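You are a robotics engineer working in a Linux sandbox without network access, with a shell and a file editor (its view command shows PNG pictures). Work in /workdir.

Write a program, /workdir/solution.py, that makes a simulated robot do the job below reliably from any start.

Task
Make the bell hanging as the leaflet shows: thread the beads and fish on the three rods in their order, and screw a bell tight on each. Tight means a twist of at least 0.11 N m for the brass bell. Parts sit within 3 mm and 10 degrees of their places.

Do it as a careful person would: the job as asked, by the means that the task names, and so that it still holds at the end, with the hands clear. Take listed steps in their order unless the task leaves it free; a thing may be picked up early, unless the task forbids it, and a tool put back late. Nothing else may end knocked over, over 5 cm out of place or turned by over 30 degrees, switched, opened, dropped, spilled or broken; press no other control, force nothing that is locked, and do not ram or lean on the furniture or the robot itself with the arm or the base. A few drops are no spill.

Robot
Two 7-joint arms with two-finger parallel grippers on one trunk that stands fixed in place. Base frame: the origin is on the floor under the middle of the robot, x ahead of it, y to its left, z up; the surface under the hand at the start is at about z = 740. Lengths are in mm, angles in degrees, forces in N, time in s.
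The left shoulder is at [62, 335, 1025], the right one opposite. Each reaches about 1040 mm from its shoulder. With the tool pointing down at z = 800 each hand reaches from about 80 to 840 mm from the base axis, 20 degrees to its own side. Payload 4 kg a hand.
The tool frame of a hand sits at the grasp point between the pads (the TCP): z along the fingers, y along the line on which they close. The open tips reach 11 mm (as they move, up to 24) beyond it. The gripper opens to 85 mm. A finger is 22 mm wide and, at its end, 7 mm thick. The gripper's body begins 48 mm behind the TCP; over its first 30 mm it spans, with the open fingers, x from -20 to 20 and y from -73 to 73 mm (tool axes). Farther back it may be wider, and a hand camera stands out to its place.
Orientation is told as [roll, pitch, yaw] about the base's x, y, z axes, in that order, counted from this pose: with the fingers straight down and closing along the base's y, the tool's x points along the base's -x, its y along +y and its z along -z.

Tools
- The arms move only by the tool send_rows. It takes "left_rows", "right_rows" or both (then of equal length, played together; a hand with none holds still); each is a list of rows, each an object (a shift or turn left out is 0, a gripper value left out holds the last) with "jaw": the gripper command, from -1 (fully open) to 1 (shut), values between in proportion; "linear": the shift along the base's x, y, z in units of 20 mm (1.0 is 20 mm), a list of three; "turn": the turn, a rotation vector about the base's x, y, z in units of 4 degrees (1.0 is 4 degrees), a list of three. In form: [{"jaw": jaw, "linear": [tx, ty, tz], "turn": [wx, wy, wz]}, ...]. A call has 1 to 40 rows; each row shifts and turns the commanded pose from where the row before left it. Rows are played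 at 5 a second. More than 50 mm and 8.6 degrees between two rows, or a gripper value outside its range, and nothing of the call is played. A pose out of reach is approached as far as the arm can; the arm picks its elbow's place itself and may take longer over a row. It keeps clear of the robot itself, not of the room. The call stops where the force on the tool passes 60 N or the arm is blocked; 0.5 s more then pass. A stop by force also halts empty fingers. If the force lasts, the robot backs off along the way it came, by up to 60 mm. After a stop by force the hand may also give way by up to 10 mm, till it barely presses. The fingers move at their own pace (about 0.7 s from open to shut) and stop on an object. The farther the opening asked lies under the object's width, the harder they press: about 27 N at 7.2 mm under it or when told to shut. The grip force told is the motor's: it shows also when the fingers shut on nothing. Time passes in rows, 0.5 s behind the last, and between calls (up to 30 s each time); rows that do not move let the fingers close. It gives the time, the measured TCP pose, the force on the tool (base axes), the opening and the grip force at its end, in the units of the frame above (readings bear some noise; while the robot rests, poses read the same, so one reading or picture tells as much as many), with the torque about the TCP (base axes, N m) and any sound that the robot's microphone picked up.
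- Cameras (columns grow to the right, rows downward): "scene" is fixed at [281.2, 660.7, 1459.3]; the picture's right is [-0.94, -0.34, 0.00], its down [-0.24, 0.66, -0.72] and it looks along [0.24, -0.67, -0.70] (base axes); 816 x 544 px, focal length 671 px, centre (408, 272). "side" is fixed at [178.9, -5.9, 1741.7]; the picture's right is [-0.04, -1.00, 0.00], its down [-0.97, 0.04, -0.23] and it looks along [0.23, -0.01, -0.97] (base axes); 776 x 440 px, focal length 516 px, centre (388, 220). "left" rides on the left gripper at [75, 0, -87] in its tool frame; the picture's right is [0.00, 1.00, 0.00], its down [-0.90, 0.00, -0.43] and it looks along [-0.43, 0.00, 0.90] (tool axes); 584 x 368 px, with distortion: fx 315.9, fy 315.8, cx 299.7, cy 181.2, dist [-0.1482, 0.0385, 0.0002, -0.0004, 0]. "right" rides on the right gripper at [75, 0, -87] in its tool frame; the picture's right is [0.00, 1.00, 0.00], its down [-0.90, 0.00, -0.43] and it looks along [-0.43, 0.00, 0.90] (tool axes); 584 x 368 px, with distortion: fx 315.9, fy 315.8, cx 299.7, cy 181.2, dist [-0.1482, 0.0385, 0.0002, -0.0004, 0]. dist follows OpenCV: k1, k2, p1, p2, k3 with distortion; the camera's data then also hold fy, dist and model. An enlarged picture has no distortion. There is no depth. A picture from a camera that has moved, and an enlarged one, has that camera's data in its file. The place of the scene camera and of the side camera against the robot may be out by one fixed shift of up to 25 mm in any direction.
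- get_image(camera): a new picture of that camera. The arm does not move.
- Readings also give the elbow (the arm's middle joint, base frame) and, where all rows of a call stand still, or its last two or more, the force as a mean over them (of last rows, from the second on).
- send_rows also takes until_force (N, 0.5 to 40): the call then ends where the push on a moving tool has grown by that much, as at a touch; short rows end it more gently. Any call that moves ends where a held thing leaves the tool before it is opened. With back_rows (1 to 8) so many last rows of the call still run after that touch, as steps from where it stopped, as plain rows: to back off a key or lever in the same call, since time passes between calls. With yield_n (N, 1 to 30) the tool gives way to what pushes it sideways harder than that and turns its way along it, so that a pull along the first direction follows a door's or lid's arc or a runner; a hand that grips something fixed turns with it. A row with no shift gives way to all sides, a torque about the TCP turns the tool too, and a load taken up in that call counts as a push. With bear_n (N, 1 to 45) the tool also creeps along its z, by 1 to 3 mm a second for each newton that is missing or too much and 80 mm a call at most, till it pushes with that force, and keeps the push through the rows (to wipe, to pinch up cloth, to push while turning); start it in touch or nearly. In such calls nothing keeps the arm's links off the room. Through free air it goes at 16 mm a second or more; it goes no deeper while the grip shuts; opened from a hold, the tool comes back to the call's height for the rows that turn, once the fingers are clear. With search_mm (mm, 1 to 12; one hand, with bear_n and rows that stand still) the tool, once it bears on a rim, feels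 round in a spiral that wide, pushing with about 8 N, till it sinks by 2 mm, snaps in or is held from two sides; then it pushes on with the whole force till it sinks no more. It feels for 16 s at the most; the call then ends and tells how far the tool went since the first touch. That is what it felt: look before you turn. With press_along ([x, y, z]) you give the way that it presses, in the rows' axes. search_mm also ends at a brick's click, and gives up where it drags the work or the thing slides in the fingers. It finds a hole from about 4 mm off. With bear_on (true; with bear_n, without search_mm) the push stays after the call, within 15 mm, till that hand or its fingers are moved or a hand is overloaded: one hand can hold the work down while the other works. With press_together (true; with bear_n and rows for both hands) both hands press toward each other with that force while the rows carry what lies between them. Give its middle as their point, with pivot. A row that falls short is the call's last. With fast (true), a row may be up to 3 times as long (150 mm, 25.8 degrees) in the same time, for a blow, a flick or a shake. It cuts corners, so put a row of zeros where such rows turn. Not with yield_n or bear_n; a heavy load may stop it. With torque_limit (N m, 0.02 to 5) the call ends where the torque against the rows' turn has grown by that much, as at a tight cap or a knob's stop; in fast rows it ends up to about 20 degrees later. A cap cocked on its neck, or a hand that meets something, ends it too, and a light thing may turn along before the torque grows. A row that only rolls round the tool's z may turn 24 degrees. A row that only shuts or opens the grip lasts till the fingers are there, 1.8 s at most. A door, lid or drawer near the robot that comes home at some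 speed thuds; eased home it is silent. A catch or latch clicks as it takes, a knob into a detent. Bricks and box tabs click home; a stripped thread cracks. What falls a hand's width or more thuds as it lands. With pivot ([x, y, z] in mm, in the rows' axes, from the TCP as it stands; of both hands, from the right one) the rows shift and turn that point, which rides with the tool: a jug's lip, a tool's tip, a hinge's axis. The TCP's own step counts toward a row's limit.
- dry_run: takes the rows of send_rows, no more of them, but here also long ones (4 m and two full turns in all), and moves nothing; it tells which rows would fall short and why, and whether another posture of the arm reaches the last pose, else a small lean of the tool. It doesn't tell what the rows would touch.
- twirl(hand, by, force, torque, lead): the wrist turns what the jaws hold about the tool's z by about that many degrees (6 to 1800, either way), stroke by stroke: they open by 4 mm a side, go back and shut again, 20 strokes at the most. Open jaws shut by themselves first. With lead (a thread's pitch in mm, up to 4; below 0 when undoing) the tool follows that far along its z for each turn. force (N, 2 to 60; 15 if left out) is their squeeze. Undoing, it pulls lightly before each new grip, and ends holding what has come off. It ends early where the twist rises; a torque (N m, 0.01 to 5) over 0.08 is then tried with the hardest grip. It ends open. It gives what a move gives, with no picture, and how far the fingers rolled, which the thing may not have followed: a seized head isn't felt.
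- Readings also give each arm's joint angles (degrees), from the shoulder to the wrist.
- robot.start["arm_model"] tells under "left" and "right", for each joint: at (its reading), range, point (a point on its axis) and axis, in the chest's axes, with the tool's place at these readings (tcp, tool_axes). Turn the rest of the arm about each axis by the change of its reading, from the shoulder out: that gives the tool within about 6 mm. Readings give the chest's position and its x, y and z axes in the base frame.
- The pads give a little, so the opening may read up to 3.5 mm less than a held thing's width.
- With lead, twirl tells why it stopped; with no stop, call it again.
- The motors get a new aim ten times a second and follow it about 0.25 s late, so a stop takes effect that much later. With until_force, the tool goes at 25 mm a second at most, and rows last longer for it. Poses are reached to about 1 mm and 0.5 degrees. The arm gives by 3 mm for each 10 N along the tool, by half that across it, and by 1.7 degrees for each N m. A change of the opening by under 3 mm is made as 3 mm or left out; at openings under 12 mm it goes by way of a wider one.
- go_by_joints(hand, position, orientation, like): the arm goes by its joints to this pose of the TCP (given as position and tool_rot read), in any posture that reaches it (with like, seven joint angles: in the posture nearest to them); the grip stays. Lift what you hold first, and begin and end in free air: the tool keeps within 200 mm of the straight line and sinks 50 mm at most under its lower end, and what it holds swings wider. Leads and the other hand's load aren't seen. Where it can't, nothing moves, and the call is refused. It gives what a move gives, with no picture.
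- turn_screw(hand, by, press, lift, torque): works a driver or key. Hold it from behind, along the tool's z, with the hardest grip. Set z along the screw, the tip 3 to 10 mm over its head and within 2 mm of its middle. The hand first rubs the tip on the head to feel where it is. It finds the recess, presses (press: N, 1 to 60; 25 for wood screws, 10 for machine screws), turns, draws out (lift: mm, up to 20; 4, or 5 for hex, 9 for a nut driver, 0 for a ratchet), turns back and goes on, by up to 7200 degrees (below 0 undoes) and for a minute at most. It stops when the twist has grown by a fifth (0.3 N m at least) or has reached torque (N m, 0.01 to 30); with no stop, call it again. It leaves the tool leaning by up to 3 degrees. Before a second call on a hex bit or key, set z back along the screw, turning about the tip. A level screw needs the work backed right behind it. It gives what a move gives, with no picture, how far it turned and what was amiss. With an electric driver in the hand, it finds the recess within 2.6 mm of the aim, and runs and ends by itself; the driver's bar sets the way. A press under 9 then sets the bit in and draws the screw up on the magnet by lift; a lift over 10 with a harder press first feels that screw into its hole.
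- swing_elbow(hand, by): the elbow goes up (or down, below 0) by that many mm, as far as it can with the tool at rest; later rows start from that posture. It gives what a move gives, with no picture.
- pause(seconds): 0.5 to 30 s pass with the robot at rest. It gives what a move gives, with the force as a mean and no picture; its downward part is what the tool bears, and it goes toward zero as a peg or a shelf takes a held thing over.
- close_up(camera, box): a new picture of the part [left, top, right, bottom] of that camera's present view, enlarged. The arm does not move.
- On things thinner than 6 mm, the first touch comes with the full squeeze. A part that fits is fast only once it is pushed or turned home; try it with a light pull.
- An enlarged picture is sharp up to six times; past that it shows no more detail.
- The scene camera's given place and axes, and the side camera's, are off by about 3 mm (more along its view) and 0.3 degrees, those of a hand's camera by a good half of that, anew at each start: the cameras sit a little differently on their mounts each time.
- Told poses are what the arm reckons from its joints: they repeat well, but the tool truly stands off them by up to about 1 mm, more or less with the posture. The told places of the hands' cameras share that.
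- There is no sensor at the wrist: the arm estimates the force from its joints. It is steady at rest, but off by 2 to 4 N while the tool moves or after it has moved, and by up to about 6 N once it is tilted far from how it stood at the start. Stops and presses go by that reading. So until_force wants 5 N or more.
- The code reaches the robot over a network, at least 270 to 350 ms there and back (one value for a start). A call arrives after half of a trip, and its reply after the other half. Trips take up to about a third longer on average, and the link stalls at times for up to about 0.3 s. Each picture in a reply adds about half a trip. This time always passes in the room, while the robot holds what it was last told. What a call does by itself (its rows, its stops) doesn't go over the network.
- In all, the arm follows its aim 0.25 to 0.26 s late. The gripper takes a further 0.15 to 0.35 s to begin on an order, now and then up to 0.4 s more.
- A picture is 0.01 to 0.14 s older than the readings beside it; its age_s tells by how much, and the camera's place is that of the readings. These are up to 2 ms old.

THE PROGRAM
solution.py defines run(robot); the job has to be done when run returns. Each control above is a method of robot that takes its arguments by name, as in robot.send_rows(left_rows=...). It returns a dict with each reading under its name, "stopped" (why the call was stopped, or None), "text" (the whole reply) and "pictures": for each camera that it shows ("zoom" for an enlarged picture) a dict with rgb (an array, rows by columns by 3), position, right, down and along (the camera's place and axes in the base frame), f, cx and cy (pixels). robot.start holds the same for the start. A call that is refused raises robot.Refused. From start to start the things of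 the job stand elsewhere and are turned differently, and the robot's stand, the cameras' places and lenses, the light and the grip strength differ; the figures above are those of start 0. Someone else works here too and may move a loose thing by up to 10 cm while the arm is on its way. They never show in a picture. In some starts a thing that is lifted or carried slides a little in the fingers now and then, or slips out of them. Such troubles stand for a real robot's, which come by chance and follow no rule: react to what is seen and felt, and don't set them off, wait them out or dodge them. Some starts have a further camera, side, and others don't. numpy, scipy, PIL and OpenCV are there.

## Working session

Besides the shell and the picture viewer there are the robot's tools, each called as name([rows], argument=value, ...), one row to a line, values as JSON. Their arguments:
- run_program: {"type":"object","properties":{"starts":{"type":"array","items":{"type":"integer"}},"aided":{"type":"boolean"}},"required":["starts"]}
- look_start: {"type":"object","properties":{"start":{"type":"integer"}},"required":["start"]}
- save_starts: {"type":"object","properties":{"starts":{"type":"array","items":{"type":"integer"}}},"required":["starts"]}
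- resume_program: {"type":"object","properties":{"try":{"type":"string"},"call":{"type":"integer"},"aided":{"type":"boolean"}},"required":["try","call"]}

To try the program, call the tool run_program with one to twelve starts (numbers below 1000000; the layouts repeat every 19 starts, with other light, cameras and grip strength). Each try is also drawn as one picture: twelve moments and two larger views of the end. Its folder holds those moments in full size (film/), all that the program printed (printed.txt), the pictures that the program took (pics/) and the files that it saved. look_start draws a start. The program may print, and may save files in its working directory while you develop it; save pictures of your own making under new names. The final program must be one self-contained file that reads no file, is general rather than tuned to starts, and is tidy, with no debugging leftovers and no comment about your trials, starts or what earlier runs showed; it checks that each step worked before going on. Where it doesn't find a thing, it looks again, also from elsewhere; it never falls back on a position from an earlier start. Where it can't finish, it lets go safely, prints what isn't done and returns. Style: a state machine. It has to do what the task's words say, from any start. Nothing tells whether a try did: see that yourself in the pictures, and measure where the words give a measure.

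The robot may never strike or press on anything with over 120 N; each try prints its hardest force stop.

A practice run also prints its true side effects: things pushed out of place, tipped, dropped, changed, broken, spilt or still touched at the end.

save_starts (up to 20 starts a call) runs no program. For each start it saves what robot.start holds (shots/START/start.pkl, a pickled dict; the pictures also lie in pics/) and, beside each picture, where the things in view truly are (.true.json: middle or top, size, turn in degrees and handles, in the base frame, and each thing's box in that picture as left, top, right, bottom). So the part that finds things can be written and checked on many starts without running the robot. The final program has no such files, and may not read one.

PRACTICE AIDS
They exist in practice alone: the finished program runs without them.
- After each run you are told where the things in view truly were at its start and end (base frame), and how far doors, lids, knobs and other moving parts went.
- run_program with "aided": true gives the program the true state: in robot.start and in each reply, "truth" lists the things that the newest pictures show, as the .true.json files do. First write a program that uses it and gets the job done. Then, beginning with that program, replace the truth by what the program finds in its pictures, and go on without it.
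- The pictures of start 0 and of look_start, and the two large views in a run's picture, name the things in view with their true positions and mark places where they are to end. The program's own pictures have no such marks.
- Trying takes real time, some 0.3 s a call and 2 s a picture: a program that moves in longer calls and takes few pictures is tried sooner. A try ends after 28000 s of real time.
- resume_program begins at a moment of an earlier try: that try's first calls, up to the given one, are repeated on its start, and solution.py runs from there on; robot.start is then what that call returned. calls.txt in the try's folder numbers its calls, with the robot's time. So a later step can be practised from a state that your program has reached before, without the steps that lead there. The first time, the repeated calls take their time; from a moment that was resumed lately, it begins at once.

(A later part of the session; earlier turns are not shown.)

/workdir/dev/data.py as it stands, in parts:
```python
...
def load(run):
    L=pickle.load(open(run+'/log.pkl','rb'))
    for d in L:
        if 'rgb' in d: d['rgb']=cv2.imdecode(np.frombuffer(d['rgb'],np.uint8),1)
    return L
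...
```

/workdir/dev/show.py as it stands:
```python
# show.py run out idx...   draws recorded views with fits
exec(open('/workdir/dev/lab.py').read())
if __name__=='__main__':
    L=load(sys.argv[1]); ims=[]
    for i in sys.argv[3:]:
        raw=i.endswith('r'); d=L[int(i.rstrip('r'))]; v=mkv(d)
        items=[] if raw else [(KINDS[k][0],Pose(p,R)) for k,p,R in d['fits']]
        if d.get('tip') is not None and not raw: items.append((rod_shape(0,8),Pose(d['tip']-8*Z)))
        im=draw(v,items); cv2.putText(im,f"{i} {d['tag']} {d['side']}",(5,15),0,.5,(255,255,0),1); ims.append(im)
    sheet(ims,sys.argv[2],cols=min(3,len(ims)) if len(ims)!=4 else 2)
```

```bash
cd /workdir; ls /tmp/*.py /tmp/src_024 dev; cat dev/data.py; for r in runs/024_*; do echo == $r; grep -n -E "HOOK DROP|SKIPPED" $r/log.txt | cut -c1-260; done
```

```text
/tmp/m.py
/tmp/mkexp.py
/tmp/s1.py
/tmp/s2.py
/tmp/s3.py
/tmp/s4.py
/tmp/s5.py
/tmp/s6.py
/tmp/sol_020.py
/tmp/t.py
/tmp/t1.py
/tmp/t10.py
/tmp/t11.py
/tmp/t12.py
/tmp/t13.py
/tmp/t14.py
/tmp/t15.py
/tmp/t16.py
/tmp/t17.py
/tmp/t18.py
/tmp/t19.py
/tmp/t2.py
/tmp/t20.py
/tmp/t21.py
/tmp/t3.py
/tmp/t30.py
/tmp/t4.py
/tmp/t5.py
/tmp/t6.py
/tmp/t7.py
/tmp/t8.py
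/tmp/t9.py

/tmp/src_024:
p0_head.py
p1_shapes.py
p2_vision.py
p3_find.py
p3b_bench.py
p4_arm.py
p5_plan.py
p6_job.py

dev:
bias.py
build.sh
cal.pkl
data.py
e1.py
e2.py
e3.py
e4.py
e5.py
e6.py
ed.py
g1.py
handlog.pkl
hook_drop.py
hook_skew.py
lab.py
mont.py
rect.py
show.py
step.sh
surveys.pkl
truth.py
wrap.py
xlib.py
yaws.py
import pickle,cv2,numpy as np
def load(run):
    L=pickle.load(open(run+'/log.pkl','rb'))
    for d in L:
        if 'rgb' in d: d['rgb']=cv2.imdecode(np.frombuffer(d['rgb'],np.uint8),1)
    return L
def sheet(ims,out,cols=3,scale=1.0):
    ims=[cv2.resize(np.ascontiguousarray(i),None,fx=scale,fy=scale,interpolation=cv2.INTER_AREA if scale<1 else cv2.INTER_CUBIC) for i in ims]
    h=max(i.shape[0] for i in ims);w=max(i.shape[1] for i in ims)
    M=np.zeros(((len(ims)+cols-1)//cols*h,cols*w,3),np.uint8)
    for k,i in enumerate(ims): M[k//cols*h:k//cols*h+i.shape[0],k%cols*w:k%cols*w+i.shape[1]]=i
    cv2.imwrite(out,M[...,::-1])
== runs/024_start100
19:    HOOK DROP at [32.6 84.1 96.3] bar [449.2  60.1 777. ]
66:    HOOK DROP at [-14.6 -66.6  95.6] bar [450.2  59.7 777. ]
97:    HOOK DROP at [  4.6 147.7 101.6] bar [449.3  59.6 777. ]
128:    HOOK DROP at [ -5.   56.8 150.1] bar [449.7  59.7 777. ]
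185:    SKIPPED ('orange fish', 'middle') [('green fish', [455.0, 146.0, 808.0], -37.0, 0), ('orange fish', [389.0, 114.0, 777.0], 14.0, 81), ('blue fish', [262.0, 74.0, 762.0], 95.0, 0), ('green fish', [526.0, 285.0, 770.0], -112.0, 80)]
225:    SKIPPED ('green fish', 'right') [('green fish', [455.0, 146.0, 808.0], -37.0, 0), ('orange fish', [339.0, 5.0, 755.0], -30.0, 90), ('blue fish', [262.0, 74.0, 762.0], 95.0, 0), ('green fish', [526.0, 285.0, 770.0], -112.0, 80)]
236:    HOOK DROP at [25.7 89.1 97. ] bar [449.3  60.  777. ]
283:    HOOK DROP at [  34.2 -104.7   94.5] bar [448.8  58.6 777. ]
312:    HOOK DROP at [ -2.1 -28.9 148.6] bar [449.9  58.2 777. ]
388:    SKIPPED ('red bead', 'middle') [('red barrel bead', [450.0, -31.0, 785.0], -87.0, 180), ('yellow barrel bead', [450.0, 149.0, 831.0], 89.0, 0), ('yellow barrel bead', [450.0, 60.0, 785.0], 53.0, 0), ('white barrel bead', [450.0, 59.0, 802.0], -178.0, 0
454:    HOOK DROP at [  43.5 -100.6  110.5] bar [450.   46.4 777. ]
534:    SKIPPED ('bell', 'right') [('brass bell', [353.0, -103.0, 775.0], 67.0, 64), ('brass bell', [451.0, 138.0, 863.0], -116.0, 0), ('brass bell', [449.0, -42.0, 863.0], 2.0, 0)]
612:    SKIPPED ('bell', 'middle') [('brass bell', [454.0, 60.0, 909.0], -38.0, 0), ('brass bell', [460.0, 150.0, 863.0], -119.0, 0), ('brass bell', [449.0, -30.0, 863.0], -1.0, 0)]
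== runs/024_start101
19:    HOOK DROP at [35.4 86.4 96.3] bar [447.9 110.1 777. ]
66:    HOOK DROP at [ 12.  -82.7  96.7] bar [449.4 110.8 777. ]
101:    SKIPPED ('red bead', 'right') [('red barrel bead', [462.0, 30.0, 785.0], 24.0, 0), ('yellow barrel bead', [450.0, 110.0, 785.0], 83.0, 0), ('yellow barrel bead', [347.0, -26.0, 756.0], -20.0, 0), ('white barrel bead', [415.0, -59.0, 756.0], -70.0, 0), 
112:    HOOK DROP at [ -0.7  54.  100.8] bar [448.6 111.1 777. ]
143:    HOOK DROP at [ -5.4 -44.8 150. ] bar [449.8 111.2 777. ]
178:    SKIPPED ('orange fish', 'middle') [('green fish', [450.0, 195.0, 817.0], -90.0, 2), ('orange fish', [446.0, 48.0, 791.0], -117.0, 0), ('blue fish', [604.0, 343.0, 747.0], -52.0, 90), ('green fish', [450.0, 159.0, 791.0], -89.0, 0)]
217:    SKIPPED ('green fish', 'right') [('green fish', [450.0, 195.0, 817.0], -90.0, 2), ('orange fish', [446.0, 48.0, 791.0], -117.0, 0), ('blue fish', [604.0, 343.0, 747.0], -52.0, 90), ('green fish', [450.0, 159.0, 791.0], -89.0, 0)]
230:    HOOK DROP at [-22.6 117.4  96.1] bar [450.2 110.6 777. ]
299:    SKIPPED ('yellow bead', 'left') [('red barrel bead', [519.0, -43.0, 756.0], -142.0, 180), ('yellow barrel bead', [451.0, 110.0, 785.0], 83.0, 0), ('yellow barrel bead', [445.0, 226.0, 866.0], 33.0, 1), ('white barrel bead', [415.0, -59.0, 756.0], -70.0
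326:    HOOK DROP at [-10.5 -82.5  96.1] bar [450.2 110.  777. ]
401:    HOOK DROP at [ -3.5  58.1 149.1] bar [449.2 110.3 777. ]
440:    HOOK DROP at [ 15.9 -34.8 142.3] bar [450.7 111.1 777. ]
492:    SKIPPED ('bell', 'left') [('brass bell', [400.0, -105.0, 768.0], 89.0, 0), ('brass bell', [326.0, -138.0, 768.0], -1.0, 0), ('brass bell', [330.0, -60.0, 1085.0], -25.0, 4)]
503:    HOOK DROP at [ 28.6 -99.2 108.8] bar [449.7 111.4 777. ]
561:    SKIPPED ('bell', 'right') [('brass bell', [453.0, 17.0, 863.0], -23.0, 0), ('brass bell', [328.0, -60.0, 1085.0], -77.0, 5), ('brass bell', [534.0, 4.0, 768.0], 148.0, 180)]
632:    SKIPPED ('bell', 'middle') [('brass bell', [525.0, 27.0, 768.0], -101.0, 99), ('brass bell', [588.0, 105.0, 760.0], -107.0, 99), ('brass bell', [487.0, 136.0, 925.0], 107.0, 0)]
== runs/024_start102
19:    HOOK DROP at [ 32.4 101.1  95.3] bar [449.  110.4 777. ]
64:    HOOK DROP at [ -16.  -112.    95.7] bar [450.4 111.  777. ]
101:    HOOK DROP at [ -4.5  40.9 103.3] bar [450.1 111.2 777. ]
132:    HOOK DROP at [ -8.7 -38.  148.7] bar [449.2 110.6 777. ]
201:    SKIPPED ('green fish', 'right') [('green fish', [458.0, 133.0, 791.0], -54.0, 0), ('orange fish', [450.0, 105.0, 816.0], -92.0, 177), ('blue fish', [397.0, 348.0, 762.0], 175.0, 0), ('green fish', [450.0, 195.0, 808.0], -89.0, 0)]
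212:    HOOK DROP at [-5.1 97.5 97. ] bar [450.4 111.7 777. ]
261:    HOOK DROP at [ -8.7 -90.8  96.5] bar [449.8 111.5 777. ]
298:    SKIPPED ('yellow bead', 'right') []
311:    HOOK DROP at [ 13.1 -47.6 147.2] bar [449.6 111.4 777. ]
348:    SKIPPED ('blue fish', 'middle') []
381:    HOOK DROP at [  9.2   7.4 141.8] bar [449.  111.7 777. ]
461:    HOOK DROP at [  38.6 -101.5   99.9] bar [451.1 121.8 777. ]
518:    SKIPPED ('bell', 'right') []
577:    SKIPPED ('bell', 'middle') []
== runs/024_start97
19:    HOOK DROP at [ 25.  112.1  97.1] bar [449.5  60.  777. ]
66:    HOOK DROP at [ 12.1 -66.   96.1] bar [449.8  60.  777. ]
124:    HOOK DROP at [ -8.1  62.  103.3] bar [450.   60.9 777. ]
153:    HOOK DROP at [ -7.2  45.8 148. ] bar [449.8  59.9 777. ]
219:    SKIPPED ('green fish', 'right') [('green fish', [446.0, 107.0, 791.0], -93.0, 0), ('orange fish', [450.0, 54.0, 812.0], -92.0, 178), ('blue fish', [343.0, -56.0, 762.0], -150.0, 0), ('green fish', [451.0, 144.0, 817.0], -90.0, 2)]
232:    HOOK DROP at [-9.3 97.6 97.2] bar [450.8  60.8 777. ]
297:    SKIPPED ('yellow bead', 'left') [('red barrel bead', [466.0, -13.0, 785.0], -107.0, 0), ('yellow barrel bead', [450.0, 60.0, 785.0], -4.0, 0), ('yellow barrel bead', [450.0, 150.0, 840.0], 11.0, 177), ('white barrel bead', [330.0, -141.0, 756.0], -161.
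335:    HOOK DROP at [ 29.4 -72.7  96.8] bar [450.   59.9 777. ]
383:    HOOK DROP at [  1.7  50.2 149.8] bar [449.9  59.7 777. ]
450:    SKIPPED ('red bead', 'middle') [('red barrel bead', [463.0, -12.0, 785.0], -102.0, 0), ('yellow barrel bead', [451.0, 60.0, 785.0], -4.0, 0), ('yellow barrel bead', [450.0, 150.0, 840.0], 11.0, 177), ('white barrel bead', [450.0, 60.0, 831.0], -162.0, 
500:    SKIPPED ('bell', 'left') [('brass bell', [323.0, -219.0, 778.0], -109.0, 0), ('brass bell', [417.0, -194.0, 768.0], 149.0, 0), ('brass bell', [483.0, 150.0, 875.0], 131.0, 0)]
513:    HOOK DROP at [ 40.4 -80.7 108.1] bar [449.8  60.5 777. ]
582:    SKIPPED ('bell', 'right') [('brass bell', [318.0, 13.0, 763.0], -43.0, 63), ('brass bell', [354.0, -70.0, 806.0], 88.0, 89), ('brass bell', [593.0, -157.0, 755.0], -60.0, 64)]
619:    SKIPPED ('bell', 'middle') [('brass bell', [292.0, 6.0, 763.0], -121.0, 78), ('brass bell', [356.0, -61.0, 786.0], 122.0, 93), ('brass bell', [333.0, 59.0, 1084.0], 25.0, 15)]
== runs/024_start98
17:    HOOK DROP at [ 11.7 119.8  97.8] bar [450.    8.7 777. ]
62:    HOOK DROP at [-22.2 -74.5  95.6] bar [449.9   9.4 777. ]
91:    HOOK DROP at [-13.8  45.5 101.5] bar [450.    9.7 777. ]
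132:    HOOK DROP at [ -6.4 -35.  149.1] bar [450.5   9.  777. ]
162:    SKIPPED ('orange fish', 'middle') [('green fish', [449.0, 94.0, 808.0], -90.0, 0), ('orange fish', [440.0, -36.0, 791.0], -82.0, 0), ('blue fish', [316.0, 190.0, 772.0], -164.0, 0), ('green fish', [434.0, 49.0, 791.0], -90.0, 0)]
200:    SKIPPED ('green fish', 'right') [('green fish', [449.0, 94.0, 808.0], -90.0, 0), ('orange fish', [440.0, -36.0, 791.0], -82.0, 0), ('blue fish', [316.0, 190.0, 772.0], -164.0, 0), ('green fish', [434.0, 49.0, 791.0], -90.0, 0)]
213:    HOOK DROP at [-32.   95.1  95.2] bar [450.5   9.  777. ]
285:    SKIPPED ('yellow bead', 'right') [('red barrel bead', [450.0, -81.0, 785.0], -41.0, 0), ('yellow barrel bead', [450.0, 9.0, 785.0], -48.0, 0), ('yellow barrel bead', [450.0, 99.0, 831.0], 13.0, 0), ('white barrel bead', [451.0, 9.0, 802.0], 99.0, 0), (
296:    HOOK DROP at [ -4.4  54.8 147.7] bar [450.4   7.8 777. ]
331:    SKIPPED ('blue fish', 'middle') [('green fish', [450.0, 94.0, 808.0], -91.0, 0), ('orange fish', [440.0, -36.0, 791.0], -82.0, 0), ('blue fish', [450.0, 42.0, 822.0], -92.0, 49), ('green fish', [434.0, 46.0, 792.0], -92.0, 4)]
344:    HOOK DROP at [-15.   0. 142.] bar [450.4   8.7 777. ]
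417:    HOOK DROP at [ 24.5 -94.3 107.9] bar [450.4   8.9 777. ]
493:    SKIPPED ('bell', 'right') [('brass bell', [419.0, -81.0, 895.0], 92.0, 54), ('brass bell', [387.0, -79.0, 864.0], -175.0, 8), ('brass bell', [439.0, 94.0, 871.0], 162.0, 8)]
565:    SKIPPED ('bell', 'middle') [('brass bell', [427.0, 5.0, 909.0], -32.0, 0), ('brass bell', [457.0, 15.0, 925.0], -144.0, 0), ('brass bell', [453.0, 91.0, 863.0], 162.0, 0)]
== runs/024_start99
17:    HOOK DROP at [15.7 70.  97.6] bar [500.3 -40.3 777. ]
69:    HOOK DROP at [  10.7 -104.4   97.8] bar [499.9 -40.4 777. ]
107:    HOOK DROP at [  1.9  41.3 102.9] bar [500.6 -39.5 777. ]
148:    HOOK DROP at [-10.1  60.4 148.6] bar [500.2 -40.  777. ]
189:    HOOK DROP at [ -11.9 -123.8   98.3] bar [500.6 -39.8 777. ]
236:    HOOK DROP at [-10.6 112.5  96.5] bar [500.1 -40.9 777. ]
281:    HOOK DROP at [ 14.1 -58.   96.7] bar [499.6 -40.9 777. ]
317:    HOOK DROP at [ 14.3 -29.7 146.3] bar [500.1 -40.9 777. ]
383:    SKIPPED ('red bead', 'middle') [('red barrel bead', [500.0, 50.0, 785.0], 102.0, 0), ('yellow barrel bead', [501.0, 49.0, 831.0], -9.0, 0), ('yellow barrel bead', [500.0, -41.0, 785.0], -13.0, 0), ('white barrel bead', [500.0, -41.0, 831.0], 77.0, 0), 
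463:    SKIPPED ('bell', 'left') [('brass bell', [411.0, -311.0, 778.0], -91.0, 0), ('brass bell', [501.0, 42.0, 863.0], -162.0, 0), ('brass bell', [609.0, -372.0, 768.0], 106.0, 0)]
474:    HOOK DROP at [  31.3 -106.3  108.6] bar [500.5 -43.9 777. ]
562:    SKIPPED ('bell', 'right') [('brass bell', [644.0, -199.0, 755.0], -127.0, 63), ('brass bell', [501.0, 41.0, 863.0], -162.0, 0), ('brass bell', [500.0, -139.0, 863.0], 97.0, 0)]
633:    SKIPPED ('bell', 'middle') [('brass bell', [500.0, -55.0, 909.0], -137.0, 0), ('brass bell', [500.0, 35.0, 863.0], -162.0, 0), ('brass bell', [500.0, -145.0, 863.0], 97.0, 0)]
```

```bash
cd /workdir; cat > /tmp/t40.py <<'E'
exec(open('/workdir/dev/lab.py').read())
import re
for r in sorted(glob.glob('/workdir/runs/024_*')):
    S=pickle.load(open(r+'/snaps.pkl','rb'))
    out=[]
    for a,b in zip(S,S[1:]):
        if a['state'] in('search','look') and a['todo'] and 'fish' in a['todo'][0][0]:
            out.append(f"{14-len(a['todo'])}{a['state'][0]}:{a['view']}-{b['view']}")
    print(r,' '.join(out))
E
python /tmp/t40.py
```

```text
/workdir/runs/024_start100 3l:57-60 3s:63-65 3l:65-68 4l:72-75 4s:78-80 4s:80-81 4l:81-84 4l:85-88 4l:89-92 4l:93-96 4s:96-98 4s:98-106 4s:106-119 4s:119-120 4l:120-123 5l:125-128 5l:129-132 5l:133-136 5l:137-140 5l:141-144 5l:145-148 5l:149-152 9l:190-193 9s:196-198 9s:198-200 9s:200-202 9s:202-204 9s:204-206 9l:206-209
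/workdir/runs/024_start101 3l:62-65 3s:68-70 3l:70-73 4l:77-80 4s:83-85 4s:85-93 4s:93-106 4s:106-114 4s:114-127 4s:127-135 4s:135-148 5s:148-161 5s:161-169 5s:169-182 5s:182-190 5s:190-203 5s:203-211 5s:211-224 9l:294-297 9l:299-302 9l:304-307 9s:310-312 9l:312-315 9l:317-320
/workdir/runs/024_start102 3l:60-63 3s:66-68 3l:68-71 4l:75-78 4s:81-83 4l:83-86 4l:88-91 5s:95-108 5s:108-116 5s:116-129 5s:129-137 5s:137-150 5s:150-158 5s:158-171 9l:264-267 9s:270-272 9s:272-280 9s:280-293 9s:293-301 9s:301-314 9s:314-322 9s:322-335
/workdir/runs/024_start97 3l:72-75 3s:78-80 3l:80-83 4l:87-90 4s:93-95 4l:95-98 4l:100-103 5s:107-120 5s:120-128 5s:128-141 5s:141-149 5s:149-162 5s:162-170 5s:170-183 9l:259-262 9s:265-267 9l:267-270 9l:272-275
/workdir/runs/024_start98 3l:57-60 3s:63-65 3l:65-68 4l:72-75 4l:77-80 4s:83-85 4s:85-93 4s:93-106 4s:106-114 4s:114-127 4s:127-135 5s:135-148 5s:148-156 5s:156-169 5s:169-177 5s:177-190 5s:190-198 5s:198-211 9l:247-250 9s:253-255 9s:255-260 9s:260-262 9s:262-270 9s:270-283 9s:283-291 9s:291-304
/workdir/runs/024_start99 3l:64-67 3s:70-72 3l:72-75 3l:77-80 4l:84-87 4s:90-92 4l:92-95 4l:97-100 5l:104-107 5s:110-112 5l:112-115 5l:117-120 9l:165-168 9s:171-173 9l:173-176 9l:178-181
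```

```bash
cd /workdir; python dev/show.py runs/024_start100 view/a.png 81r 82r 83r 125r 126r 127r; python dev/show.py runs/024_start101 view/b.png 83r 84r 150r 151r 152r 153r
```

```text
(no output)
```

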